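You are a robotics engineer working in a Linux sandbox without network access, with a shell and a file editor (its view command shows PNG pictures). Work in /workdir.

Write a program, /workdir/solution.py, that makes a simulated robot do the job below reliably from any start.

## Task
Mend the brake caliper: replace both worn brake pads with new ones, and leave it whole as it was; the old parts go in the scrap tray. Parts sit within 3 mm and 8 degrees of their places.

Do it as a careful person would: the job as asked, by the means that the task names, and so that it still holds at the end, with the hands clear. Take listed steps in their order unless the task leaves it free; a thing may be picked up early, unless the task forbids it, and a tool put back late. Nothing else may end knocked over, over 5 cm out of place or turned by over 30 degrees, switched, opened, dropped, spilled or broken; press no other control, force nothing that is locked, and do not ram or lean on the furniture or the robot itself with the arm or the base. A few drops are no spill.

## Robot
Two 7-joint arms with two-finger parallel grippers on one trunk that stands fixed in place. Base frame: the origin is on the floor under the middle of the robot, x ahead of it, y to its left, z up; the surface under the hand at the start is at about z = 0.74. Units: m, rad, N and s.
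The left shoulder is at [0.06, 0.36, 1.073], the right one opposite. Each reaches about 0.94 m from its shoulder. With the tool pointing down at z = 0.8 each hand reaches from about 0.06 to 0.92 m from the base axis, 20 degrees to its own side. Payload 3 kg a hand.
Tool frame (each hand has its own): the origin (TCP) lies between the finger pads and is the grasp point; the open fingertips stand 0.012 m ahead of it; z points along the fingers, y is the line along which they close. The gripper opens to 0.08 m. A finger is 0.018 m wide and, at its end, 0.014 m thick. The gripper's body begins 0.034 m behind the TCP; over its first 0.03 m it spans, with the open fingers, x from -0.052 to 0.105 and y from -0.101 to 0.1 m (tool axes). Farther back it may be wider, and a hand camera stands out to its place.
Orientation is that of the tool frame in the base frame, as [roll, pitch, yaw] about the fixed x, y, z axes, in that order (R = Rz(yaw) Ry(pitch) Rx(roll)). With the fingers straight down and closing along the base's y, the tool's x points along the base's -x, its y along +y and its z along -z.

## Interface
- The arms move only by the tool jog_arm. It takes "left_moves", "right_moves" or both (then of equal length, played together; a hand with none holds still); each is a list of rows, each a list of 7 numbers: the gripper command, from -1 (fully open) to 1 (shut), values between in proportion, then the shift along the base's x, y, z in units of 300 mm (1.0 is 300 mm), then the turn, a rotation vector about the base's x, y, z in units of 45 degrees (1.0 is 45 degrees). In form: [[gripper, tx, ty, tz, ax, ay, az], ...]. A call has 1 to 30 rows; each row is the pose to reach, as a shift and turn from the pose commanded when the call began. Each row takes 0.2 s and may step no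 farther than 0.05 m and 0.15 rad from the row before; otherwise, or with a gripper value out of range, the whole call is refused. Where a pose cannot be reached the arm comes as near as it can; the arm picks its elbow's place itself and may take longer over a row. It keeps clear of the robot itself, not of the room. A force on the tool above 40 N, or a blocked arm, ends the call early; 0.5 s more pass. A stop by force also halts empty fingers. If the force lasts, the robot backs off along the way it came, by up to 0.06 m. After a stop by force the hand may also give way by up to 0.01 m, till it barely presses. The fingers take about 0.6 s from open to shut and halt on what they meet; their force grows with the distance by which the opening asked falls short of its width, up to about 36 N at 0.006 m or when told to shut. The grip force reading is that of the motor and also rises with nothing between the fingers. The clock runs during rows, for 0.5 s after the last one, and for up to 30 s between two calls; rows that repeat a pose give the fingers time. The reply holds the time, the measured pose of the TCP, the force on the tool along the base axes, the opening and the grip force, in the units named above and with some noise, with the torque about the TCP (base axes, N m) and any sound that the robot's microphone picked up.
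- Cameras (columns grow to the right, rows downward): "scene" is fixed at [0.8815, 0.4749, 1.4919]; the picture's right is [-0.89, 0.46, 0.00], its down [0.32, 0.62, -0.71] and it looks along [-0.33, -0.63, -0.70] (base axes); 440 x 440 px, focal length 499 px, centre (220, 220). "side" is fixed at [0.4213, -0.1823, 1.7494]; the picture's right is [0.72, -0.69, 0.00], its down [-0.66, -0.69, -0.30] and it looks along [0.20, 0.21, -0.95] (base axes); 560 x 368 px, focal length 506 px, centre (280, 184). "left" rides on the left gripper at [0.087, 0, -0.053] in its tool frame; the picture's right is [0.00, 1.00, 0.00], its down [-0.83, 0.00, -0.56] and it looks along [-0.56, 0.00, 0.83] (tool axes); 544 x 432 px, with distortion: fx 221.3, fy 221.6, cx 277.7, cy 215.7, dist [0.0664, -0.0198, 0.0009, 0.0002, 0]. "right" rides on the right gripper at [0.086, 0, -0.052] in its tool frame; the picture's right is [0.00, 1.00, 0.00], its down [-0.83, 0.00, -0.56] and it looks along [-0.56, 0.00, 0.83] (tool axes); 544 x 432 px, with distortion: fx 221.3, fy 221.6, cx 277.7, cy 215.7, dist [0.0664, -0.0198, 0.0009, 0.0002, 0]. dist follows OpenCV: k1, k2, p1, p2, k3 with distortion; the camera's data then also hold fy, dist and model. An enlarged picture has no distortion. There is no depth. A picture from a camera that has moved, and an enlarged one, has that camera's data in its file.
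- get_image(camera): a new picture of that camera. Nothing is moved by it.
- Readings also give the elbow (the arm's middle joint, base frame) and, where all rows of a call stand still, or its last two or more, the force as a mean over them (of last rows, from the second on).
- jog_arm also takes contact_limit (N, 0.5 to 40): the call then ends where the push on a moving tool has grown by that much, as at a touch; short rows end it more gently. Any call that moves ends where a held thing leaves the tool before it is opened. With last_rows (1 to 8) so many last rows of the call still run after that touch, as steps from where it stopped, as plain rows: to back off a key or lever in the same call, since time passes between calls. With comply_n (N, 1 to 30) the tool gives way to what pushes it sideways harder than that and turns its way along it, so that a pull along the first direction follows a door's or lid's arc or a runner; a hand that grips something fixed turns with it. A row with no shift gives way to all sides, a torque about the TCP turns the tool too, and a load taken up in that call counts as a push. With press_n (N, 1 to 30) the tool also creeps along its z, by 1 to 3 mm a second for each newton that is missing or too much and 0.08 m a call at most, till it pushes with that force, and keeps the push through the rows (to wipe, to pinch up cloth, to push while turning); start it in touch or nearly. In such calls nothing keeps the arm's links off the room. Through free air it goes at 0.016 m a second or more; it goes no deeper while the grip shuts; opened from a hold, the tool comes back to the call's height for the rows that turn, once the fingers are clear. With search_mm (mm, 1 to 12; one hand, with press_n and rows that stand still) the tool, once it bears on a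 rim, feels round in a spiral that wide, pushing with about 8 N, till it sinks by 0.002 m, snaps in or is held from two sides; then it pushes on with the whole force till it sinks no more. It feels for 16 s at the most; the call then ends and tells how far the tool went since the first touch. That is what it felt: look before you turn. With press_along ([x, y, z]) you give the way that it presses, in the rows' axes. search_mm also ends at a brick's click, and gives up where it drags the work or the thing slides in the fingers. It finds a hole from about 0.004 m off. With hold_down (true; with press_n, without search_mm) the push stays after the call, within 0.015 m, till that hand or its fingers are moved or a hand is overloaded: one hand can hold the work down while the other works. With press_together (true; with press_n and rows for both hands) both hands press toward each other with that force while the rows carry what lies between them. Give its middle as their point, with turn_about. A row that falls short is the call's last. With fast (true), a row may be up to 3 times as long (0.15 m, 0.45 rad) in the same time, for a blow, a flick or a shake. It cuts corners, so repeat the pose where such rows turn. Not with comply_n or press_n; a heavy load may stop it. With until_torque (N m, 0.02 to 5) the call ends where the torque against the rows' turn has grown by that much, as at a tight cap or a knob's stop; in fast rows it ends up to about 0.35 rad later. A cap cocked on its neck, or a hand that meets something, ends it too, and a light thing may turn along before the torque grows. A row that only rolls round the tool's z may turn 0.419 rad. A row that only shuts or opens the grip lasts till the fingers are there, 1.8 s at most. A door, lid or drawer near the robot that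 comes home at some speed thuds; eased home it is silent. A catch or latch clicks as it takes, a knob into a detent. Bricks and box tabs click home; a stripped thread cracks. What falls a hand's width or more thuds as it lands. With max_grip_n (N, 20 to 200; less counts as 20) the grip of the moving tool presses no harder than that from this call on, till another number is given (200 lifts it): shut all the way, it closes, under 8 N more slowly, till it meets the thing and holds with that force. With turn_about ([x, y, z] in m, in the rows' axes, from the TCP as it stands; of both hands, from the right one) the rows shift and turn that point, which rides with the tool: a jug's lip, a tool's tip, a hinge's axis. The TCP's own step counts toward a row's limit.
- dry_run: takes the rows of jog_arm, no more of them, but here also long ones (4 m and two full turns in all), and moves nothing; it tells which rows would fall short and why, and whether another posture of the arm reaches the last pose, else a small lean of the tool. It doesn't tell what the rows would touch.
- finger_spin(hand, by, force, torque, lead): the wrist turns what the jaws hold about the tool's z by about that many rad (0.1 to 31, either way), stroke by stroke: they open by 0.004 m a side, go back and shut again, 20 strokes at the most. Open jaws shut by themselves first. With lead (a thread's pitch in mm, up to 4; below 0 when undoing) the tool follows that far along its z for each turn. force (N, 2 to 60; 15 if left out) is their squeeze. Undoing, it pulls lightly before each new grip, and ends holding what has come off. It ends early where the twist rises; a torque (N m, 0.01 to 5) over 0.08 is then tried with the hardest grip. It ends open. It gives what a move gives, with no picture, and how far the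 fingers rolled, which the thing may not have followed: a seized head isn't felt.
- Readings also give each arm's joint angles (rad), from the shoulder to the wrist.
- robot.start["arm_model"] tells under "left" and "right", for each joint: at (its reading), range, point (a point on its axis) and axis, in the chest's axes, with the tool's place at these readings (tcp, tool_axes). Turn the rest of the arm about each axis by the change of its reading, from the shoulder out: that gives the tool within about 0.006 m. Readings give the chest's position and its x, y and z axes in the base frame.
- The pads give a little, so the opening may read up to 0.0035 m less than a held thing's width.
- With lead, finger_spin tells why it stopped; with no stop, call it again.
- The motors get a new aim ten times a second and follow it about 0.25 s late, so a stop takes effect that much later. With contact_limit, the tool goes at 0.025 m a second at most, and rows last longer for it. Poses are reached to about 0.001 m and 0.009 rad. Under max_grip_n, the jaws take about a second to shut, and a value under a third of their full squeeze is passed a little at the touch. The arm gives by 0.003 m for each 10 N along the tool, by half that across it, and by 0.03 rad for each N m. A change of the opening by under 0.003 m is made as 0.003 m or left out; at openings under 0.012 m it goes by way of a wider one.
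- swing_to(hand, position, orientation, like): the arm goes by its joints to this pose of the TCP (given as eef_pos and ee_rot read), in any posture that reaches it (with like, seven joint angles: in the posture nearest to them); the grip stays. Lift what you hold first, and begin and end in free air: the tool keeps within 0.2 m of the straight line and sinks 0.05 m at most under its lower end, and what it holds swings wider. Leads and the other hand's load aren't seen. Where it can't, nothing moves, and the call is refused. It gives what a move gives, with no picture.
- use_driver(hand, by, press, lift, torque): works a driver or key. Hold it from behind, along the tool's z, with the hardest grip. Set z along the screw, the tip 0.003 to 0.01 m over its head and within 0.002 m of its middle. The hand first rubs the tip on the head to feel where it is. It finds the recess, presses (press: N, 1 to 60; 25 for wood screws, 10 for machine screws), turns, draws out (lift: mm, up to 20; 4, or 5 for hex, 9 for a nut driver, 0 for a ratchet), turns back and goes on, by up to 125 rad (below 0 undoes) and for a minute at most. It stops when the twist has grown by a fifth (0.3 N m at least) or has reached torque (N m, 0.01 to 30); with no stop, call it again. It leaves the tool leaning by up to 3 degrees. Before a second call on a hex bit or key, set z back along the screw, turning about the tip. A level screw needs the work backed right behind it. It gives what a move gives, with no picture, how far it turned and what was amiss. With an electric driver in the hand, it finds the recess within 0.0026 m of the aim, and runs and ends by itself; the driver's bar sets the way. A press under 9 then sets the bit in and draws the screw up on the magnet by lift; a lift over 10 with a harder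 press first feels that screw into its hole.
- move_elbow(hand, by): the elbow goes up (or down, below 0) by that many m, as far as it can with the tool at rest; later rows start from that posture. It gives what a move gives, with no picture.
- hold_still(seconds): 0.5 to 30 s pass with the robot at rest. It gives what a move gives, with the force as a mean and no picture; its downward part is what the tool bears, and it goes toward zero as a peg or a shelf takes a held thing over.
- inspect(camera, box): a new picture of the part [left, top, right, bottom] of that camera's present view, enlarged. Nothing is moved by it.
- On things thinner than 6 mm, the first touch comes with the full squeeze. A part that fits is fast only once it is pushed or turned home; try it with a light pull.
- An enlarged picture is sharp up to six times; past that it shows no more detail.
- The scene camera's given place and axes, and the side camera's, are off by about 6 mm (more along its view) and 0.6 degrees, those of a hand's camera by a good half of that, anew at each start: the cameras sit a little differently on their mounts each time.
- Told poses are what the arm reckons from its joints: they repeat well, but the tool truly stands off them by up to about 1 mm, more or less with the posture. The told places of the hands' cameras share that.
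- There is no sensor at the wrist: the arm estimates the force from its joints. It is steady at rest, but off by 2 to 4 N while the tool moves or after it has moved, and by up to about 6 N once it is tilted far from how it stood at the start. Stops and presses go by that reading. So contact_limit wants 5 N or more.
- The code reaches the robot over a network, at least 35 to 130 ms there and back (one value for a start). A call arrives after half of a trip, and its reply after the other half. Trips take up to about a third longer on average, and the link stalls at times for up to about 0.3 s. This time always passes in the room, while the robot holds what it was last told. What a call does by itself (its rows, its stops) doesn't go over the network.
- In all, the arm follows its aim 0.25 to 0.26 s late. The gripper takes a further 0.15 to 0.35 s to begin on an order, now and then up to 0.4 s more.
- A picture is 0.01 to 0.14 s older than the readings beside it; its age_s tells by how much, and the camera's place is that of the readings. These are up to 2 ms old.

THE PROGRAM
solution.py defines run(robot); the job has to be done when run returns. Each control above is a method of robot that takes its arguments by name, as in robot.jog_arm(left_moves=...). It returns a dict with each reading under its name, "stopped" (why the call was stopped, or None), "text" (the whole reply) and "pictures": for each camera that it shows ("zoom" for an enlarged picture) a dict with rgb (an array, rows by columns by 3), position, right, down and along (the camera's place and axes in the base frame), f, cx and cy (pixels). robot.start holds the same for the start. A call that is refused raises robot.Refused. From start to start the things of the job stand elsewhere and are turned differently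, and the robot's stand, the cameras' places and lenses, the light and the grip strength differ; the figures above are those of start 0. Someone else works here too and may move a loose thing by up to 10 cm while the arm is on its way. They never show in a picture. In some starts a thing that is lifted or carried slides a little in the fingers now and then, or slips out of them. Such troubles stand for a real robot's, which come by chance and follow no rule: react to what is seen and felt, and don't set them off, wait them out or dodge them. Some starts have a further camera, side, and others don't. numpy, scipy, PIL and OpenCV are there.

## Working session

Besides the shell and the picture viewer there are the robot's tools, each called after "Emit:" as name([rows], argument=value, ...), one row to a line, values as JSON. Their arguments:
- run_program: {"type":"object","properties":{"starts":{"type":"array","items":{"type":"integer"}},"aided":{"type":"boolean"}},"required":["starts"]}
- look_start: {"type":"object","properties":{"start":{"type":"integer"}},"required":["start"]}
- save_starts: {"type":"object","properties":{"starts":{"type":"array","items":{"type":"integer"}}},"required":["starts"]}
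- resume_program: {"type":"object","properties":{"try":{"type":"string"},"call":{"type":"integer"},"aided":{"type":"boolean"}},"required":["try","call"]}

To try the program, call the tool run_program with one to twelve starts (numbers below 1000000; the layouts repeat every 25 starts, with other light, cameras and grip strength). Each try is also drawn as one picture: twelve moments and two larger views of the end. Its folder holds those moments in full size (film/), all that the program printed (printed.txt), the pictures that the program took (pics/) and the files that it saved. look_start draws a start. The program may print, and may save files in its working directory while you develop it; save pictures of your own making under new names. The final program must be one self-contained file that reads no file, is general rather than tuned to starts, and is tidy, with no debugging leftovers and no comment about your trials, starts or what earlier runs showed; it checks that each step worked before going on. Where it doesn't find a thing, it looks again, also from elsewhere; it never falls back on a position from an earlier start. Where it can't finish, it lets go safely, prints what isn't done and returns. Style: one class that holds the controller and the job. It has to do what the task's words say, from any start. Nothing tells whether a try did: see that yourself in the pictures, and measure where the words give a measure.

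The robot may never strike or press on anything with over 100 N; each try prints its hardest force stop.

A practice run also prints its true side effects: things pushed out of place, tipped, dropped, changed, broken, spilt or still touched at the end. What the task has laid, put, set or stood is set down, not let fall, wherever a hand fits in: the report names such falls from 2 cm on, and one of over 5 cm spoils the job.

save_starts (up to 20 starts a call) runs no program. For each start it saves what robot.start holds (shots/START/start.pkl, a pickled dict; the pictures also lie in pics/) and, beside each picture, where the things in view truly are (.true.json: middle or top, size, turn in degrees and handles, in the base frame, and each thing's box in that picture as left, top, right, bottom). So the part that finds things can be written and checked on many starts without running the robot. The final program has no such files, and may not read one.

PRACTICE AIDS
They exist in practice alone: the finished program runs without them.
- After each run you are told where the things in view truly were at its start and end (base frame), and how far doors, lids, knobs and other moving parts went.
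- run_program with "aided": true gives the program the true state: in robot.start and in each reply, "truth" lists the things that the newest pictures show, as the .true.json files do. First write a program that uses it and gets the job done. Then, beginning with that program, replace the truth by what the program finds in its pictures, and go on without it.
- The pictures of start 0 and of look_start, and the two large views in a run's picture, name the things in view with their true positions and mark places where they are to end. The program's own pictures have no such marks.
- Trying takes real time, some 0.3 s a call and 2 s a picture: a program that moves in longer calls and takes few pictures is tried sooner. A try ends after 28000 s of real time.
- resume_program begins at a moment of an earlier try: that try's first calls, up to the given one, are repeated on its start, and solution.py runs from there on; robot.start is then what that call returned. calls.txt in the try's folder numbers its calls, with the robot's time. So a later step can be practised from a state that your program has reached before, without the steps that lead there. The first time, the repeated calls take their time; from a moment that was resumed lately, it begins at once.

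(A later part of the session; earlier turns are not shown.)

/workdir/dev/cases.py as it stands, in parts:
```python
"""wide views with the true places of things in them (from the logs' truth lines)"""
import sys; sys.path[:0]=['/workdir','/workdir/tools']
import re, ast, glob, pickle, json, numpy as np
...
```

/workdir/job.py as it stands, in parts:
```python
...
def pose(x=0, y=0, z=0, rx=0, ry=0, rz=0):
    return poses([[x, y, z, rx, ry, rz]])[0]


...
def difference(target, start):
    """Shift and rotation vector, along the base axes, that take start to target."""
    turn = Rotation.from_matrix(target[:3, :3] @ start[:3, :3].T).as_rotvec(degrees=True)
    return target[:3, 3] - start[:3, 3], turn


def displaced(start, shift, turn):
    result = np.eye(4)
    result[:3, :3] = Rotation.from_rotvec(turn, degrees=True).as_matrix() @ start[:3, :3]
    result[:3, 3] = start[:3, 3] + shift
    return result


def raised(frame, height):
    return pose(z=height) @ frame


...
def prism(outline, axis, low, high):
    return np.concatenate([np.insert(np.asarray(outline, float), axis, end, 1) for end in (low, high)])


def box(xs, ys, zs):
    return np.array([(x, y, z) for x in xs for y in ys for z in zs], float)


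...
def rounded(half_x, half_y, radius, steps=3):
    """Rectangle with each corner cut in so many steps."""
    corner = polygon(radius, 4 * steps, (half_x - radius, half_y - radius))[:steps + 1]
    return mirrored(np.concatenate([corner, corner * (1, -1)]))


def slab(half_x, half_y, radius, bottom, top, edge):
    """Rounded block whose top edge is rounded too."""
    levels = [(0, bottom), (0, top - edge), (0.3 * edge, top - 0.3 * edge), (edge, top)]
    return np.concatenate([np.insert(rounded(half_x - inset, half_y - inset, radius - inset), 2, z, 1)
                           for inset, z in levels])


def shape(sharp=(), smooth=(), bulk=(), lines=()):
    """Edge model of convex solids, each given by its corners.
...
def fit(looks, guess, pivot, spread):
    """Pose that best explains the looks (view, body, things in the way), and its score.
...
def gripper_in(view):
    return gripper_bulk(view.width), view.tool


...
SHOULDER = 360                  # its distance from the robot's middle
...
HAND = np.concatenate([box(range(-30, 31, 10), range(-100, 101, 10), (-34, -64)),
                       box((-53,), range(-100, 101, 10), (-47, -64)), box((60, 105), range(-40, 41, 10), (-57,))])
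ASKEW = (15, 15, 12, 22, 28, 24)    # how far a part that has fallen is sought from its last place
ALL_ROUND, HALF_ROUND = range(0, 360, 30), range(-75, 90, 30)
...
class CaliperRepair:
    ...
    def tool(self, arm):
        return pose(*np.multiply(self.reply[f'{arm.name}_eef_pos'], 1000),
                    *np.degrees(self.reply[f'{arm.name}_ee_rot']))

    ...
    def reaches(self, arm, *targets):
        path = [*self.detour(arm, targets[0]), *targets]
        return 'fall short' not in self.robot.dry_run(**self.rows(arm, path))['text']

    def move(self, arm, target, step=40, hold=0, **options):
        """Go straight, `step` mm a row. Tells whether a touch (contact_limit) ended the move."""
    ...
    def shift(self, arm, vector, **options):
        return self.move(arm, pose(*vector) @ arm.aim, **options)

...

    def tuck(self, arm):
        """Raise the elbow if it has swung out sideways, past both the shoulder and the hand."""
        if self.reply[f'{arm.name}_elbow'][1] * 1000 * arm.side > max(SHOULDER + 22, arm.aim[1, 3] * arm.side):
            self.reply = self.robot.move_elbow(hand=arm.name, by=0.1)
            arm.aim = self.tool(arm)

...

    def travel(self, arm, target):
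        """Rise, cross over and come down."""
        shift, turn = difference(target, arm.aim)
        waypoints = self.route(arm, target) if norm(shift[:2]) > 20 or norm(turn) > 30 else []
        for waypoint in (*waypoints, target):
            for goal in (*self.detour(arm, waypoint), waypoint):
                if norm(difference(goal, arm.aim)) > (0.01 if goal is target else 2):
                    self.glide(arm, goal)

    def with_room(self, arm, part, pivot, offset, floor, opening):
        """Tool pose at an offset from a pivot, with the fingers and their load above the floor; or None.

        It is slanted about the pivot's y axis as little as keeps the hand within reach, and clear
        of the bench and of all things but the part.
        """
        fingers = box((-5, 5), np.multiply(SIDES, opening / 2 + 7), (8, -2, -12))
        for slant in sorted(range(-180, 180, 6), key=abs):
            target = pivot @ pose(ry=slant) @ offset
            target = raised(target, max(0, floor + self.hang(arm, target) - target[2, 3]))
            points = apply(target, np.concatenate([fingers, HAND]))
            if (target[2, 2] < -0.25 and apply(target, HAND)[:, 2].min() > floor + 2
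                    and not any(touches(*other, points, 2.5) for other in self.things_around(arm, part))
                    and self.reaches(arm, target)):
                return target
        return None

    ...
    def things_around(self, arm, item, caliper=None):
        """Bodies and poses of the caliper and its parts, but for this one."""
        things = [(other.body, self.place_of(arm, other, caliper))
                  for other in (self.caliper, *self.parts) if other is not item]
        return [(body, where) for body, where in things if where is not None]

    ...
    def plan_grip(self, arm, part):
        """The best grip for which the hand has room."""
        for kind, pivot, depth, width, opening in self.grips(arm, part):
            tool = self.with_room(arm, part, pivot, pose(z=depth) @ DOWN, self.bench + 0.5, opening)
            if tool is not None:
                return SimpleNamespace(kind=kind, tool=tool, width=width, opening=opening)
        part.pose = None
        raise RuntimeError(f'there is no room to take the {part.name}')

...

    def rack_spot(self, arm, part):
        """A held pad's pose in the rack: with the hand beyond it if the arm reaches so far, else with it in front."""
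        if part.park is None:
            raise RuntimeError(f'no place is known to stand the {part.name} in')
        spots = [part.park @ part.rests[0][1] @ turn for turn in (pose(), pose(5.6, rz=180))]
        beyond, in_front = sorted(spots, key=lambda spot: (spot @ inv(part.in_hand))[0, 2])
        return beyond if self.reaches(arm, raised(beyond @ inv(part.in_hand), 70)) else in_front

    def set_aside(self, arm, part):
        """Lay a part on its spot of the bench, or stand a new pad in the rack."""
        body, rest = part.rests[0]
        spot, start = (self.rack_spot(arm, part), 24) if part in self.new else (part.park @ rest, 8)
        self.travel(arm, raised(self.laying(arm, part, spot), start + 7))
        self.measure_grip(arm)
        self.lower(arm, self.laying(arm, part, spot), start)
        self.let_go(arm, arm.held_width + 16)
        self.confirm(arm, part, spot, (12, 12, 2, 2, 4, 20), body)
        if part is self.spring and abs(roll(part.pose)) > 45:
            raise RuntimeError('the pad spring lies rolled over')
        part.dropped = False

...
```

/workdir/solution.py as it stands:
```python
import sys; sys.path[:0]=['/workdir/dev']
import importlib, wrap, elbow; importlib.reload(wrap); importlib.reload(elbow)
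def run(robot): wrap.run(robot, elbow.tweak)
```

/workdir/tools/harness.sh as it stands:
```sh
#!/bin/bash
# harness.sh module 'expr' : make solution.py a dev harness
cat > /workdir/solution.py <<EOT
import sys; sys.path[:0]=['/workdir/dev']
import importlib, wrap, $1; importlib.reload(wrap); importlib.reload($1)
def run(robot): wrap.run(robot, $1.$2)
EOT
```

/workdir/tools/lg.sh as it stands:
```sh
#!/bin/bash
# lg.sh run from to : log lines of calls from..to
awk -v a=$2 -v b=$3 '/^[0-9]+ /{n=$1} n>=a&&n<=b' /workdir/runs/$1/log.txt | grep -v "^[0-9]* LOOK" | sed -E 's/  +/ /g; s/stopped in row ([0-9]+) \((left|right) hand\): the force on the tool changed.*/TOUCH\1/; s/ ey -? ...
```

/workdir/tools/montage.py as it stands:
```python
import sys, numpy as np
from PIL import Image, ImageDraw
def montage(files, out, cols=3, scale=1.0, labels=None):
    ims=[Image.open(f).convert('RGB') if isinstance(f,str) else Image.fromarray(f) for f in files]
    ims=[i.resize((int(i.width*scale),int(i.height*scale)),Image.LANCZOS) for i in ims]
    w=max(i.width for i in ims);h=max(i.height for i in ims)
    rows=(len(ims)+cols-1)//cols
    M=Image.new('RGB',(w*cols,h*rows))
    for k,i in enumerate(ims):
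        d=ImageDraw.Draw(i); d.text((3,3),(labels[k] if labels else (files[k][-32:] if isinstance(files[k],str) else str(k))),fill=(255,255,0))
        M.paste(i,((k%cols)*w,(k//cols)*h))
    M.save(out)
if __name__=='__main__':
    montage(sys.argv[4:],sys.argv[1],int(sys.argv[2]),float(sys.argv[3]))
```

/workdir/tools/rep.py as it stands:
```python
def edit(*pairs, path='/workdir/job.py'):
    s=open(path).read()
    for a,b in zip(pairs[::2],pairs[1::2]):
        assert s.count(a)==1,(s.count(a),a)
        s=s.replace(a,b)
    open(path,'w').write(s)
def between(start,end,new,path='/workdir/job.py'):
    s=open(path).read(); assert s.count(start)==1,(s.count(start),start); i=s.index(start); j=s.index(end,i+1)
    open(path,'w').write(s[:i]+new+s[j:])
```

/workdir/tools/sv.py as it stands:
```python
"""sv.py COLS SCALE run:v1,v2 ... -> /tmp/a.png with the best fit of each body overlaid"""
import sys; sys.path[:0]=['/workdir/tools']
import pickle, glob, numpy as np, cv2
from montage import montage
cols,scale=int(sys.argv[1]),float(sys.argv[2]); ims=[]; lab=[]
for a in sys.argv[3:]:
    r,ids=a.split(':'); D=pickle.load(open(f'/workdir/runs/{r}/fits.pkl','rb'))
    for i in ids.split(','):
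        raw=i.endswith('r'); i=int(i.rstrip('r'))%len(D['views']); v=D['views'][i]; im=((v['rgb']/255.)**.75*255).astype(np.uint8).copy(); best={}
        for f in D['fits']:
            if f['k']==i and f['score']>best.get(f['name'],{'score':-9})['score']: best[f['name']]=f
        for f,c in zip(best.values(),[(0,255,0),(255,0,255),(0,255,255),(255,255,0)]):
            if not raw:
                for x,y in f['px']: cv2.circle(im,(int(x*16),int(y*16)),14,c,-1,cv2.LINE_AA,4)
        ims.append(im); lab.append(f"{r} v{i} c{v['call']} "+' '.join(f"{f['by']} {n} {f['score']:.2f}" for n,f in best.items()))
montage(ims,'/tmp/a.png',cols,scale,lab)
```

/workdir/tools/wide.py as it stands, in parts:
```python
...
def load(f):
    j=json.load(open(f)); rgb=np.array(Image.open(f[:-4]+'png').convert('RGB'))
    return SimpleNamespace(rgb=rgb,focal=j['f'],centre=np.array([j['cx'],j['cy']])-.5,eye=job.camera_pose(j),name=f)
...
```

Emit:
run_program(starts=[7])

```text
start 7: the program ran to its end; ended at 275 s after 212 calls; force stops 0; side effects: none; picture: runs/034_start7/film.png
truly, at the start (base frame, m): new brake pad middle [0.629, 0.359, 0.776], turned -90.0 degrees; new brake pad middle [0.629, 0.291, 0.776], turned -90.0 degrees; dust cover middle [0.655, 0.09, 0.828], turned -90.0 degrees; scrap tray top [0.645, -0.175, 0.744], turned -90.0 degrees; scrap tray middle [0.645, -0.175, 0.754], turned -90.0 degrees; leaflet middle [0.916, 0.025, 0.873], turned -102.0 degrees
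truly, at the end (base frame, m): new brake pad middle [0.629, 0.359, 0.776], turned -90.0 degrees; new brake pad middle [0.629, 0.291, 0.776], turned -90.0 degrees; dust cover middle [0.655, 0.09, 0.828], turned -90.0 degrees; scrap tray top [0.645, -0.175, 0.744], turned -90.0 degrees; blue plug middle [0.459, -0.5, 0.746], turned -180.0 degrees; black plug middle [0.527, -0.485, 0.746], turned -180.0 degrees; yellow plug middle [0.597, -0.495, 0.746], turned -180.0 degrees; scrap tray middle [0.645, -0.175, 0.754], turned -90.0 degrees; leaflet middle [0.916, 0.025, 0.873], turned -102.0 degrees
(605, -60) A max 0.32 end 0.15 j56 [-0.59, -0.34] off 0 
(605, -60) B max 0.29 end 0.14 j56 [-0.81, -0.36] off 1 
(605, -60) C max 0.30 end 0.15 j56 [-0.57, -0.35] off 0 
(655, -60) A max 0.29 end 0.17 j56 [-0.34, -0.27] off 1 
(655, -60) B max 0.29 end 0.16 j56 [-0.65, -0.3] off 2 
(655, -60) C max 0.30 end 0.19 j56 [0.66, -0.28] off 1 
(755, -60) A max 0.26 end 0.21 j56 [-0.6, -0.12] off 1 
(755, -60) B max 0.31 end 0.22 j56 [-0.93, -0.1] off 1 
(755, -60) C max 0.33 end 0.22 j56 [-0.95, -0.11] off 1 
(605, 40) A max 0.33 end 0.21 j56 [-0.24, -0.48] off 1 
(605, 40) B max 0.28 end 0.28 j56 [0.41, -0.5] off 1 
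(605, 40) C max 0.28 end 0.24 j56 [0.05, -0.47] off 2
```

```bash
cd /workdir; cat > /tmp/p.py <<'E'
import sys; sys.path[:0]=['/workdir/tools']
from rep import *
between('''    def tuck(self, arm):''','''    def travel(self''','''    def tuck(self, arm, limit=SHOULDER + 22):
        """Raise the elbow if it has swung out sideways, past both the limit and the hand."""
        if self.reply[f'{arm.name}_elbow'][1] * 1000 * arm.side > max(limit, arm.aim[1, 3] * arm.side):
            self.reply = self.robot.move_elbow(hand=arm.name, by=0.1)
            arm.aim = self.tool(arm)

    def glide(self, arm, target):
        """Move through free air. A wide tilt, which can throw the elbow out, is made in stages."""
        stages = 1 + int(norm(difference(target, arm.aim)[1][:2]) / 15)
        if stages > 2:
            self.tuck(arm, 0)
        start, (shift, turn) = arm.aim, difference(target, arm.aim)
        for share in np.linspace(0, 1, stages + 1)[1:]:
            self.move(arm, displaced(start, shift * share, turn * share), step=40 if norm(shift[:2]) > 20 else 18)
            self.tuck(arm)

''')
between('''    def rack_spot(self, arm, part):''','''        self.travel(arm, raised(self.laying''','''    def set_aside(self, arm, part):
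        """Lay a part on its spot of the bench, or stand a new pad in the rack with the hand in front of it."""
        if part.park is None:
            raise RuntimeError(f'no place is known for the {part.name}')
        body, rest = part.rests[0]
        spot, start = part.park @ rest, 24 if part in self.new else 8
        if part in self.new and (spot @ inv(part.in_hand))[0, 2] < 0:
            spot = spot @ pose(5.6, rz=180)
''')
edit('''box((60, 105), range(-40, 41, 10), (-57,))])
''','''box((60, 105), range(-40, 41, 10), (-57,)),
                       box((-50, 50), (-50, 50), (-150, -250))])
BACKSTAGE = shape(bulk=[prism([(105, -70), (205, 200), (400, 200), (400, -70)], 1, -400, 400)])  # keep out
''',
'''        of the bench and of all things but the part.
''','''        of the bench, of what stands at its back and of all things but the part.
''',
'''(8, -2, -12))
''','''(8, -2, -12))
        obstacles = [(BACKSTAGE, arm.caliper), *self.things_around(arm, part)]
''',
"for other in self.things_around(arm, part))\n                    and self.reaches(arm, target)):","for other in obstacles) and self.reaches(arm, target)):",
'''"""The best grip for which the hand has room."""''','''"""The best grip for which the hand has room. If there is none, the part is to be sought anew."""''')
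E
python3 /tmp/p.py; awk 'length>120{print FILENAME": "FNR}' job.py; python3 -c "import job"; tools/harness.sh drops "make([0,1,2,7,8,9], modes=('path','path','edge'), attempts=8)"
```

```text
(no output)
```

Emit:
run_program(starts=[50,51,53,57,58,60], aided=true)

```text
start 50: the program ran to its end; ended at 820 s after 613 calls; force stops 0; side effects: none; picture: runs/035_start50/film.png
truly, at the start (base frame, m): new brake pad middle [0.629, 0.209, 0.776], turned -90.0 degrees; new brake pad middle [0.629, 0.141, 0.776], turned -90.0 degrees; dust cover middle [0.655, -0.06, 0.828], turned -90.0 degrees; scrap tray top [0.645, -0.325, 0.744], turned -90.0 degrees; scrap tray middle [0.645, -0.325, 0.754], turned -90.0 degrees
truly, at the end (base frame, m): new brake pad middle [0.648, -0.06, 0.8], turned -90.0 degrees; new brake pad middle [0.662, -0.06, 0.8], turned 90.0 degrees; pad spring middle [0.656, -0.06, 0.816], turned -90.0 degrees; pad pin middle [0.649, -0.06, 0.819], turned -91.0 degrees; dust cover middle [0.43, -0.147, 0.758], turned -131.0 degrees; worn brake pad middle [0.639, -0.36, 0.746], turned -90.0 degrees; worn brake pad middle [0.639, -0.29, 0.746], turned 90.0 degrees; scrap tray top [0.645, -0.325, 0.744], turned -90.0 degrees; scrap tray middle [0.645, -0.325, 0.754], turned -90.0 degrees; black plug middle [0.527, -0.635, 0.746], turned -180.0 degrees; blue plug middle [0.459, -0.65, 0.746], turned -180.0 degrees; yellow plug middle [0.597, -0.645, 0.746], turned -180.0 degrees
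FAIL 0 cover [20-170] at -46 0 50 > -129 -16 -50 y41 t180 rr | something lies under 
ok 1 pin [170-313] at -102 -12 -18 > -117 -56 -63 y0 t86 rPr | fingers met something abov; hand falls short of its ai
ok 7 spring [505-561]  rr | stopped in row 3 (right ha
ok 8 pin [561-611]  rr | stopped in row 5 (right ha

start 51: the program ran to its end; ended at 969 s after 671 calls; force stops 0; side effects: none; picture: runs/035_start51/film.png
truly, at the start (base frame, m): new brake pad middle [0.729, 0.259, 0.776], turned -90.0 degrees; new brake pad middle [0.729, 0.191, 0.776], turned -90.0 degrees; dust cover middle [0.755, -0.01, 0.828], turned -90.0 degrees; scrap tray top [0.745, -0.275, 0.744], turned -90.0 degrees; scrap tray middle [0.745, -0.275, 0.754], turned -90.0 degrees; black plug middle [0.627, -0.585, 0.746], turned -180.0 degrees; blue plug middle [0.559, -0.6, 0.746], turned -180.0 degrees; yellow plug middle [0.697, -0.595, 0.746], turned -180.0 degrees
truly, at the end (base frame, m): new brake pad middle [0.749, -0.01, 0.8], turned -90.0 degrees; new brake pad middle [0.761, -0.01, 0.8], turned 90.0 degrees; pad spring middle [0.754, -0.01, 0.816], turned -90.0 degrees; pad pin middle [0.621, -0.06, 0.765], turned 162.0 degrees; dust cover middle [0.584, -0.09, 0.759], turned -93.0 degrees; worn brake pad middle [0.74, -0.309, 0.746], turned -90.0 degrees; worn brake pad middle [0.739, -0.24, 0.746], turned 90.0 degrees; scrap tray top [0.745, -0.275, 0.744], turned -90.0 degrees; blue plug middle [0.559, -0.6, 0.746], turned -180.0 degrees; black plug middle [0.627, -0.585, 0.746], turned -180.0 degrees; scrap tray middle [0.745, -0.275, 0.754], turned -90.0 degrees
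FAIL 0 cover [21-148] at -61 0 50 > -146 -4 -51 y10 t180 rr |  does not show in fingers; something lies under 
ok 1 pin [148-194] at -83 0 37 > -116 -3 -64 y1 t86 rr
ok 2 spring [194-246] at -184 -280 -48 > -185 -280 -64 y1 t0 rr
ok 7 spring [415-533] at -13 0 38 > -8 0 25 y0 t0 rrr | hand falls short of its ai
FAIL 8 pin [533-669] at -161 -135 -19 > -133 -50 -44 y252 t115 r | there is no room to take

start 53: the program ran to its end; ended at 1899 s after 1017 calls; force stops 0; side effects: none; picture: runs/035_start53/film.png
truly, at the start (base frame, m): new brake pad middle [0.579, 0.209, 0.776], turned -90.0 degrees; new brake pad middle [0.579, 0.141, 0.776], turned -90.0 degrees; dust cover middle [0.605, -0.06, 0.828], turned -90.0 degrees; scrap tray top [0.595, -0.325, 0.744], turned -90.0 degrees; scrap tray middle [0.595, -0.325, 0.754], turned -90.0 degrees; leaflet middle [0.909, -0.002, 0.873], turned -92.0 degrees
truly, at the end (base frame, m): new brake pad middle [0.599, -0.06, 0.8], turned -90.0 degrees; new brake pad middle [0.612, -0.06, 0.8], turned 90.0 degrees; pad spring middle [0.401, -0.148, 0.746], turned -150.0 degrees; pad pin middle [0.401, -0.175, 0.744], turned -101.0 degrees; dust cover middle [0.437, -0.081, 0.759], turned -81.0 degrees; worn brake pad middle [0.588, -0.361, 0.746], turned -91.0 degrees; worn brake pad middle [0.59, -0.29, 0.746], turned 90.0 degrees; scrap tray top [0.595, -0.325, 0.744], turned -90.0 degrees; scrap tray middle [0.595, -0.325, 0.754], turned -90.0 degrees; black plug middle [0.477, -0.635, 0.746], turned -180.0 degrees; blue plug middle [0.409, -0.65, 0.746], turned -180.0 degrees; yellow plug middle [0.547, -0.645, 0.746], turned -180.0 degrees
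ok 0 cover [20-78] at -164 -242 -6 > -171 -259 -52 y-3 t0 rr
ok 1 pin [78-160] at -96 0 18 > -86 1 -62 y0 t94 rr
ok 2 spring [160-215] at -24 0 37 > -75 1 -64 y0 t0 rr
ok 3 worn [215-292]  rr | stopped in row 5 (right ha
FAIL 7 spring [417-625] at -45 0 38 > -85 1 -64 y-4 t90 rrP |  lies rolled over; hand falls short of its ai; row 1 steps farther than a
FAILstopped in row 17 (right hand) 8 pin [625-751] at -189 -181 -27 > -182 -181 -65 y2 t86 PP | hand falls short of its ai; row 1 steps farther than a
FAIL 9 cover [751-1017] at -51 0 49 > -167 -20 -51 y9 t154 r |  is nowhere to be seen; fingers missed

start 57: the program ran to its end; ended at 818 s after 513 calls; force stops 0; side effects: none; picture: runs/035_start57/film.png
truly, at the start (base frame, m): new brake pad middle [0.629, 0.359, 0.776], turned -90.0 degrees; new brake pad middle [0.629, 0.291, 0.776], turned -90.0 degrees; dust cover middle [0.655, 0.09, 0.828], turned -90.0 degrees; scrap tray top [0.645, -0.175, 0.744], turned -90.0 degrees; scrap tray middle [0.645, -0.175, 0.754], turned -90.0 degrees; leaflet middle [0.916, 0.025, 0.873], turned -102.0 degrees
truly, at the end (base frame, m): new brake pad middle [0.648, 0.09, 0.8], turned -89.0 degrees; new brake pad middle [0.662, 0.09, 0.8], turned 90.0 degrees; dust cover middle [0.655, 0.09, 0.828], turned -90.0 degrees; worn brake pad middle [0.638, -0.21, 0.746], turned -91.0 degrees; worn brake pad middle [0.639, -0.139, 0.746], turned 90.0 degrees; scrap tray top [0.645, -0.175, 0.744], turned -90.0 degrees; scrap tray middle [0.645, -0.175, 0.754], turned -90.0 degrees; black plug middle [0.527, -0.485, 0.746], turned -180.0 degrees; blue plug middle [0.459, -0.5, 0.746], turned -180.0 degrees; yellow plug middle [0.597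, -0.495, 0.746], turned -180.0 degrees
ok 0 cover [20-70] at -127 14 -7 > -135 68 -52 y1 t0 rr
ok 1 pin [70-120] at -158 131 -21 > -166 192 -65 y173 t86 rr
ok 2 spring [120-171] at -41 0 37 > -110 0 -64 y0 t0 rr
ok 3 worn [171-243]  rr | stopped in row 5 (right ha
ok 7 spring [357-425] at -65 0 38 > -189 2 -64 y-3 t0 rr
ok 9 cover [452-511] at -134 50 -5 > -130 11 -52 y-2 t0 rr

start 58: the program ran to its end; ended at 1862 s after 650 calls; force stops 0; side effects: none; picture: runs/035_start58/film.png
truly, at the start (base frame, m): new brake pad middle [0.729, 0.309, 0.776], turned -90.0 degrees; new brake pad middle [0.729, 0.241, 0.776], turned -90.0 degrees; dust cover middle [0.755, 0.04, 0.828], turned -90.0 degrees; scrap tray top [0.745, -0.225, 0.744], turned -90.0 degrees; scrap tray middle [0.745, -0.225, 0.754], turned -90.0 degrees
truly, at the end (base frame, m): new brake pad middle [0.749, 0.04, 0.8], turned -90.0 degrees; new brake pad middle [0.762, 0.04, 0.8], turned 90.0 degrees; pad spring middle [0.611, 0.136, 0.772], turned -87.0 degrees; pad pin middle [0.675, 0.067, 0.745], turned 9.0 degrees; dust cover middle [0.581, 0.13, 0.758], turned -90.0 degrees; worn brake pad middle [0.738, -0.26, 0.746], turned -90.0 degrees; worn brake pad middle [0.737, -0.19, 0.746], turned 90.0 degrees; scrap tray top [0.745, -0.225, 0.744], turned -90.0 degrees; blue plug middle [0.559, -0.55, 0.746], turned -180.0 degrees; black plug middle [0.627, -0.535, 0.746], turned -180.0 degrees; scrap tray middle [0.745, -0.225, 0.754], turned -90.0 degrees
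FAIL 0 cover [20-95] at -57 0 50 > -113 0 -51 y-1 t180 rr |  does not show in fingers
FAIL 1 pin [95-238] at -68 0 8 r | fingers missed ; hand falls short of its ai
FAIL 2 spring [238-476] at -141 74 -18 > -144 95 -38 y3 t26 r |  is nowhere to be seen; there is no room to take

start 60: the program ran to its end; ended at 908 s after 537 calls; force stops 0; side effects: none; picture: runs/035_start60/film.png
truly, at the start (base frame, m): new brake pad middle [0.579, 0.309, 0.776], turned -90.0 degrees; new brake pad middle [0.579, 0.241, 0.776], turned -90.0 degrees; dust cover middle [0.605, 0.04, 0.828], turned -90.0 degrees; scrap tray top [0.595, -0.225, 0.744], turned -90.0 degrees; scrap tray middle [0.595, -0.225, 0.754], turned -90.0 degrees; leaflet middle [0.839, -0.014, 0.873], turned -95.0 degrees
truly, at the end (base frame, m): new brake pad middle [0.599, 0.041, 0.8], turned -90.0 degrees; new brake pad middle [0.611, 0.04, 0.8], turned 90.0 degrees; dust cover middle [0.605, 0.04, 0.828], turned -90.0 degrees; worn brake pad middle [0.588, -0.259, 0.746], turned -90.0 degrees; worn brake pad middle [0.589, -0.189, 0.746], turned 90.0 degrees; scrap tray top [0.595, -0.225, 0.744], turned -90.0 degrees; scrap tray middle [0.595, -0.225, 0.754], turned -90.0 degrees; black plug middle [0.477, -0.535, 0.746], turned -180.0 degrees; blue plug middle [0.409, -0.55, 0.746], turned -180.0 degrees; yellow plug middle [0.547, -0.545, 0.746], turned -180.0 degrees
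ok 0 cover [20-70] at -144 119 -5 > -148 138 -51 y1 t0 rr
ok 1 pin [70-122] at -70 0 37 > -148 -26 -64 y50 t86 rr
ok 2 spring [122-174] at -131 25 -18 > -141 69 -63 y0 t0 rr
ok 7 spring [342-430] at -89 0 39 > -74 0 -63 y0 t0 rr | there is no room to take 
ok 8 pin [430-488] at -168 156 -19 > -122 71 -64 y214 t86 rr
ok 9 cover [488-532] at -26 0 51 > -13 3 21 y-5 t6 rr
```

```bash
cd /workdir; for r in 50 51 53 58 60; do echo == $r; grep -B1 -E "PRINT.*(falls short|steps farther|row 17)" runs/035_start$r/log.txt | grep -v "^--" | sed -E 's/  +/ /g; s/ ey -?[0-9.]+//' | cut -c1-215 | head -6; done
```

```text
== 50
223 attempt/grasp/approach r t 310.4 [ 510.9 -113.3 776.1 0.4 4.1 -6.6] F [-0.1 -0.7 9.5] w 22.0 g 0 
PRINT pad pin: the hand falls short of its aim
236 attempt/grasp/approach r t 324.8 [ 535.2 -114.6 774.2 0.4 0.1 -0. ] F [-1.2 0.4 0. ] w 29.0 g 0 
PRINT pad pin: the hand falls short of its aim
== 51
455 attempt/grasp/approach r t 600.0 [755.6 -10.3 859. 1.3 9.2 0.5] F [ 0.4 -1.2 -0.5] w 65.9 g 0 right hand out of reach, approached as far as the arm can: row 1 (row 1: the arm is stretched; short by 0.006 
PRINT pad spring: the hand falls short of its aim
== 53
514 attempt/grasp/approach r t 876.3 [ 415. -341. 798.1 0.2 -1.9 0.7] F [-2.1 -0.7 1.9] w 74.4 g 0 right hand out of reach, approached as far as the arm can: row 2 (row 2: joint 6, 7 at its end (1 is at the sh
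PRINT pad spring: the hand falls short of its aim
538 attempt/grasp/approach r t 894.0 [ 417.9 -341.3 790.9 0.1 -1.4 0.8] F [ 0.4 -0.5 1.8] w 74.4 g 0 right hand out of reach, approached as far as the arm can: row 2 (row 2: joint 6, 7 at its end (1 is at the sh
PRINT pad spring: the hand falls short of its aim
586 jog_arm EXC row 1 steps farther than a row can; nothing moved
PRINT pad spring: row 1 steps farther than a row can; nothing moved
== 58
145 attempt/grasp/approach l t 207.5 [660.5 72.5 775.1 0.1 -24.1 15.2] F [-3.7 0.1 4. ] w 47.6 g 0 
PRINT pad pin: the hand falls short of its aim
178 attempt/grasp/approach l t 249.1 [659.5 65.2 774.1 0.7 -23.6 14.8] F [-1.6 -0.1 2.2] w 53.8 g 0 
PRINT pad pin: the hand falls short of its aim
211 attempt/grasp/approach l t 292.2 [661.7 56.2 775.7 0.2 -17.5 14.7] F [-0.9 -1.4 1.3] w 51.1 g 0 
PRINT pad pin: the hand falls short of its aim
== 60
```

```bash
cd /workdir; tools/lg.sh 035_start53 505 516 260 | grep -v "fit v" ; echo; tools/lg.sh 035_start53 578 587 230 | grep -v "fit v"; grep -E "^(Traceback|586)" -A1 runs/035_start53/log.txt | head -3; sed -n 586,587p runs/035_start53/calls.txt | cut -c1-300
```

```text
505 dry_run right hand would fall short: row 1 (row 1: joint 6, 7 at its end (1 is at the shoulder); short by 0.077 m and 0.82 rad; another posture of the arm rea
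506 dry_run right hand would fall short: row 1 (row 1: joint 6, 7 at its end (1 is at the shoulder); short by 0.075 m and 0.716 rad; another posture of the arm re
507 dry_run right hand would fall short: row 1 (row 1: joint 6, 7 at its end (1 is at the shoulder); short by 0.076 m and 0.611 rad; another posture of the arm re
508 dry_run right hand would fall short: row 1 (row 1: joint 6, 7 at its end (1 is at the shoulder); short by 0.075 m and 0.506 rad; another posture of the arm re
509 dry_run right hand would fall short: row 1 (row 1: joint 6, 7 at its end (1 is at the shoulder); short by 0.073 m and 0.384 rad; another posture of the arm re
510 dry_run right hand would fall short: row 1 (row 1: joint 6, 7 at its end (1 is at the shoulder); short by 0.07 m and 0.279 rad; another posture of the arm rea
511 dry_run right hand would fall short: row 1 (row 1: joint 6, 7 at its end (1 is at the shoulder); short by 0.061 m and 0.157 rad; another posture of the arm re
513 attempt/grasp/travel/glide r t 875.3 [ 409.1 -340.7 817.3 0.1 -3.3 0.4] F [-1.3 -1.3 -1.8] w 74.4 g 0 right hand out of reach, approached as far as the arm can: row 2 (row 2: joint 6, 7 at its end (1 is at the sh
514 attempt/grasp/approach r t 876.3 [ 415. -341. 798.1 0.2 -1.9 0.7] F [-2.1 -0.7 1.9] w 74.4 g 0 right hand out of reach, approached as far as the arm can: row 2 (row 2: joint 6, 7 at its end (1 is at the sh
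PRINT pad spring: the hand falls short of its aim
515 recover/let_go/open_to r t 877.7 [ 415. -341. 798.1 0.2 -1.9 0.7] F [-2.2 -0.9 1.9] w 74.4 g 0 
516 recover/let_go r t 878.5 [ 413.3 -341.6 804.7 0.2 -1.9 0.7] F [-1.9 1.6 -0.9] w 74.4 g 0 right hand out of reach, approached as far as the arm can: row 1 (row 1: joint 6, 7 at its end (1 is at the sh

578 attempt/grasp/shift r t 924.4 [ 422.2 -338.5 763.8 0.2 0.5 90. ] F [-1.7 -1.1 0.1] w 1.5 g 36 
579 attempt/withdraw/shift r t 926.0 [ 422.2 -338.7 798.7 0.2 0.5 90. ] F [-1.5 -3.2 0.6] w 1.5 g 36 
580 attempt/tow/travel/glide r t 927.3 [ 422.5 -338.8 856. 0.1 0.4 90. ] F [-0.8 -0.5 2.8] w 1.5 g 36 
581 attempt/tow/travel/glide r t 928.7 [ 414.9 -247.9 854.4 -0.5 -0.1 65.5] F [ 1.6 -2. -0.5] w 1.5 g 36 right hand out of reach, approached as far as the arm can: row 4 (row 4: joint 5, 6 at its end (1 is at the sh
582 attempt/tow/travel/glide r t 929.6 [ 412.9 -231.2 853.6 -0.8 -0.5 60.3] F [-3.1 -1.4 1.4] w 1.5 g 36 right hand out of reach, approached as far as the arm can: row 1 (row 1: joint 6, 7 at its end (1 is at the sh
583 attempt/tow/travel/glide r t 930.4 [ 411.1 -219.4 851.1 -0.9 -1.1 57.2] F [-0.1 -1.6 0.3] w 1.5 g 36 right hand out of reach, approached as far as the arm can: row 1 (row 1: joint 6, 7 at its end (1 is at the sh
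584 attempt/tow/travel/glide r t 931.2 [ 409.9 -209.8 848. -1.1 -1.5 54.6] F [-2.3 -2.2 -1.5] w 1.5 g 36 right hand out of reach, approached as far as the arm can: row 1 (row 1: joint 6, 7 at its end (1 is at the sh
585 attempt/tow r t 933.2 [ 407.6 -194.9 837.9 -1.1 -1.9 50. ] F [-0.9 -3. 2.4] w 1.5 g 36 right hand out of reach, approached as far as the arm can: row 7 (row 7: joint 6, 7 at its end (1 is at the sh
586 jog_arm EXC row 1 steps farther than a row can; nothing moved
PRINT pad spring: row 1 steps farther than a row can; nothing moved
587 recover/withdraw/shift r t 934.2 [ 406.7 -195.6 843.6 -1.4 -2.4 50.1] F [ 0.1 -2.7 -0.1] w 1.5 g 36 right hand out of reach, approached as far as the arm can: row 2 (row 2: joint 6, 7 at its end (1 is at the sh
586 jog_arm EXC row 1 steps farther than a row can; nothing moved
PRINT pad spring: row 1 steps farther than a row can; nothing moved
586 934.2 s jog_arm
587 935.0 s jog_arm
```

```bash
cd /workdir; grep -H -E "^[0-9]+ .*left the tool" runs/*/log.txt | sed -E 's/runs\/([0-9]+)_start([0-9]+)\/log.txt:/\1 s\2 /; s/  +/ /g; s/ t [0-9.]+ / /; s/ F \[[^]]*\]//; s/ g [0-9]+ ey -?[0-9.]+//; s/attempt\///' | sed -E 's/\[ ?(-?[0-9]+)\.?[0-9]? (-?[0-9]+)\.?[0-9]? (-?[0-9]+)[^]]*\]/\1 \2 \3/; s/(w [0-9.]+).*stopped in (row [0-9]+).*/\1 \2/' | cut -c1-110; ls -d runs/*/ | wc -l
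```

```text
021 s1 249 recover/shift r 723 -8 854 w 0.0 row 4
021 s7 318 recover/shift l 623 88 855 w 0.0 row 4
022 s6 26 pick/withdraw/shift r 604 -8 860 w 0.0 row 5
025 s8 76 set_aside/travel l 615 177 768 w 0.0 row 5
025 s8 243 withdraw/shift r 764 39 873 w 0.0 row 8
026 s8 35 set_aside/travel l 594 463 859 w 0.0 row 12
026 s8 276 fit_pad/slide_in/line_up/travel l 746 163 895 w 0.0 row 11
027 s6 43 recover/withdraw/shift r 419 -380 800 w 50.1 row 5
027 s7 161 withdraw/shift r 644 89 864 w 8.6 row 6
027 s7 176 withdraw/shift r 644 89 854 w 13.9 row 5
027 s7 358 fit_pad/slide_in/line_up/travel l 637 221 895 w 0.0 row 4
030 s32 263 grasp/shift l 555 36 766 w 14.0 row 3
032 s26 259 withdraw/shift r 764 -10 852 w 13.8 row 5
033 s26 290 tow/travel l 578 72 854 w 0.0 row 8
033 s33 259 fit_pad/slide_in/line_up/travel l 629 109 895 w 0.0 row 4
033 s33 376 fit_pad/slide_in/line_up/travel l 629 308 861 w 0.0 row 3
035 s50 522 fit_spring/line_up/travel/glide r 492 -230 801 w 41.0 row 3
035 s50 574 withdraw/shift r 441 -253 787 w 0.0 row 5
035 s53 239 scrap/tray_spot/find/travel/glide r 480 -233 838 w 9.9 row 5
035 s53 751 abandon/shift r 401 -175 761 w 0.0 row 17
035 s57 199 withdraw/shift r 645 90 853 w 15.1 row 5
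104
```

```bash
cd /workdir; for r in 50 51 58; do echo == $r; tools/lg.sh 035_start$r 30 62 110 | grep -E "fit v.*COVER|T dust" | awk '$1=="T"||$5>0.43' | head -5; done; tools/lg.sh 035_start53 770 800 110 | grep -E "fit v.*COVER|T dust" | awk '$1=="T"||$5>0.3' | head -5
```

```text
== 50
PRINT dust cover: left the tool (emulated)
 T dust cover (0.525, -0.076, 0.758) -49.0 180
 fit v4 recognise COVER 0.52 [531.8 -77.6 733.9 0.9 -2.6 41.1] d [-2.1 -0.5 -5.5 0.9 -2.6 -3.9]
 fit v6 recognise COVER 0.52 [527. -78.6 745.9 3.2 -0.3 41. ] d [-5.7 7.7 6.4 3.2 -0.3 -4. ]
 fit v7 best_within COVER 0.44 [525.7 -72.1 747.3 1.4 -0.1 40.9] d [ 3.4 6.3 1.5 -1.8 0.2 -0.1]
== 51
PRINT dust cover: left the tool (emulated)
 T dust cover (0.608, -0.014, 0.758) -80.0 180
 fit v4 recognise COVER 0.53 [616.6 -14.4 738.1 0.1 -4.4 9.6] d [ 2.5 -1.4 -1.1 0.1 -4.4 -5.4]
 fit v6 recognise COVER 0.58 [607.3 -13.8 749.5 1.8 2.9 10.8] d [-8.5 8.8 10.3 1.8 2.9 -4.2]
 fit v7 best_within COVER 0.44 [607.6 -13.5 752.2 -0.2 1.2 9.6] d [-0.2 0.8 2.6 -2. -1.7 -1.1]
== 58
PRINT dust cover: left the tool (emulated)
 T dust cover (0.642, 0.04, 0.758) -91.0 180
 fit v4 recognise COVER 0.45 [658.3 40.7 730.6 1.5 -8.8 0.2] d [ 5. -0.2 -9.4 1.5 -8.8 15.2]
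 fit v4 recognise COVER 0.49 [644.6 39. 745.5 -0. 0.9 -0.8] d [ -6.4 -1.2 5.8 -0. 0.9 -15.8]
 fit v5 best_within COVER 0.46 [642.2 40.2 753. -0.4 1.3 -0.8] d [-2.3 1.3 7.4 -0.4 0.3 -0. ]
 fit v82 recognise COVER 0.58 [ 637.3 -108.7 736.3 -2.5 18.5 -61.6] d [-11.8 -5.9 -4.7 -2.5 18.5 13.4]
 fit v82 recognise COVER 0.41 [ 636. -113.4 737.1 0.6 23.1 -51.2] d [-9.4 -3.5 -4.4 0.6 23.1 -6.2]
 fit v82 recognise COVER 0.42 [ 628.6 -114.6 733.8 -1.1 5.3 -3. ] d [-20.8 3.6 -6.4 -1.1 5.3 12. ]
 fit v82 recognise COVER 0.49 [ 628.2 -113.2 734. 0. 5.4 -0.7] d [-16.3 14.7 -6.1 0. 5.4 -15.7]
 fit v82 recognise COVER 0.45 [ 635. -128.8 737.3 0.4 24.8 47.7] d [-6.6 6.5 -4.4 0.4 24.8 2.7]
```

```bash
cd /workdir; python3 tools/sv.py 3 0.62 035_start50:4r,7r 035_start51:6r 035_start58:4r,5r,82
```

```text
(no output)
```

View /tmp/a.png

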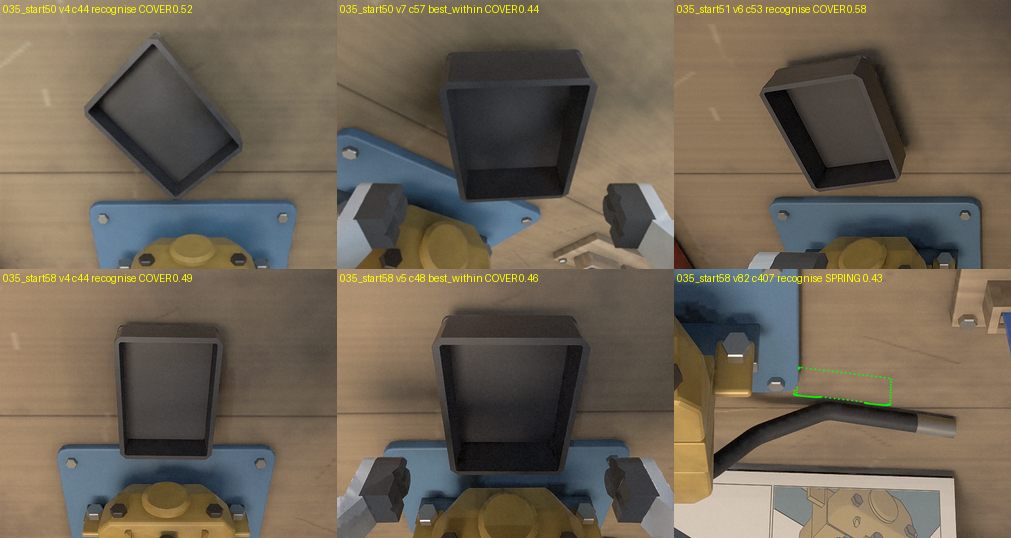

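```bash
cd /workdir; cat > /tmp/rim.py <<'E'
import sys; sys.path[:0]=['/workdir','/workdir/dev']
import pickle, numpy as np, cv2, job
from job import *
from wrap import six
def view(r,i):
    D=pickle.load(open(f'runs/{r}/fits.pkl','rb')); d=D['views'][i]
    v=SimpleNamespace(**d,maps={},soft=cv2.GaussianBlur(np.sqrt(d['rgb'].astype(np.float32)+4),(0,0),.7))
    t=[t for t in d['truth'] if t['name']=='dust cover'][0]
    return v,pose(*np.array(t['centre'])*1000,rz=t['yaw']+90)@pose(ry=180)@pose(z=-17.7)
V=[view(*a) for a in (('035_start50',4),('035_start50',7),('035_start51',6),('035_start58',4),('035_start58',5))]
for w in (2,2.5,3,3.5,4):
    c=[(41.9-w,30.96-w),(w-41.9,30.96-w),(w-41.9,w-30.96),(41.9-w,w-30.96)]
    B=shape(smooth=[prism(rounded(41.9, 30.96, 4, 1), 2, 0, 21), slab(41.65, 30.83, 3.75, 21.05, 24.2, 0.85),slab(21.3, 6.2, 1.5, 24.2, 35.3, 0.7)],lines=[[(*c[k],-.05),(*c[k-1],-.05)] for k in range(4)])
    out=[]
    for v,G in V:
        F,s=fit([(v,B,[gripper_in(v)])],G,G,(5,5,5,4,4,4)); out.append('%.2f dz%.0f'%(s,F[2,3]-G[2,3]))
    print(w,out)
E
python3 /tmp/rim.py
```

```text
2 ['0.55 dz-1', '0.55 dz-3', '0.67 dz0', '0.63 dz1', '0.58 dz-2']
2.5 ['0.61 dz-1', '0.64 dz-1', '0.72 dz0', '0.68 dz1', '0.67 dz0']
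3 ['0.64 dz-1', '0.68 dz-1', '0.73 dz-0', '0.70 dz0', '0.72 dz0']
3.5 ['0.62 dz0', '0.65 dz-1', '0.73 dz-0', '0.70 dz0', '0.71 dz0']
4 ['0.59 dz0', '0.57 dz-1', '0.69 dz-1', '0.66 dz0', '0.60 dz-0']
```

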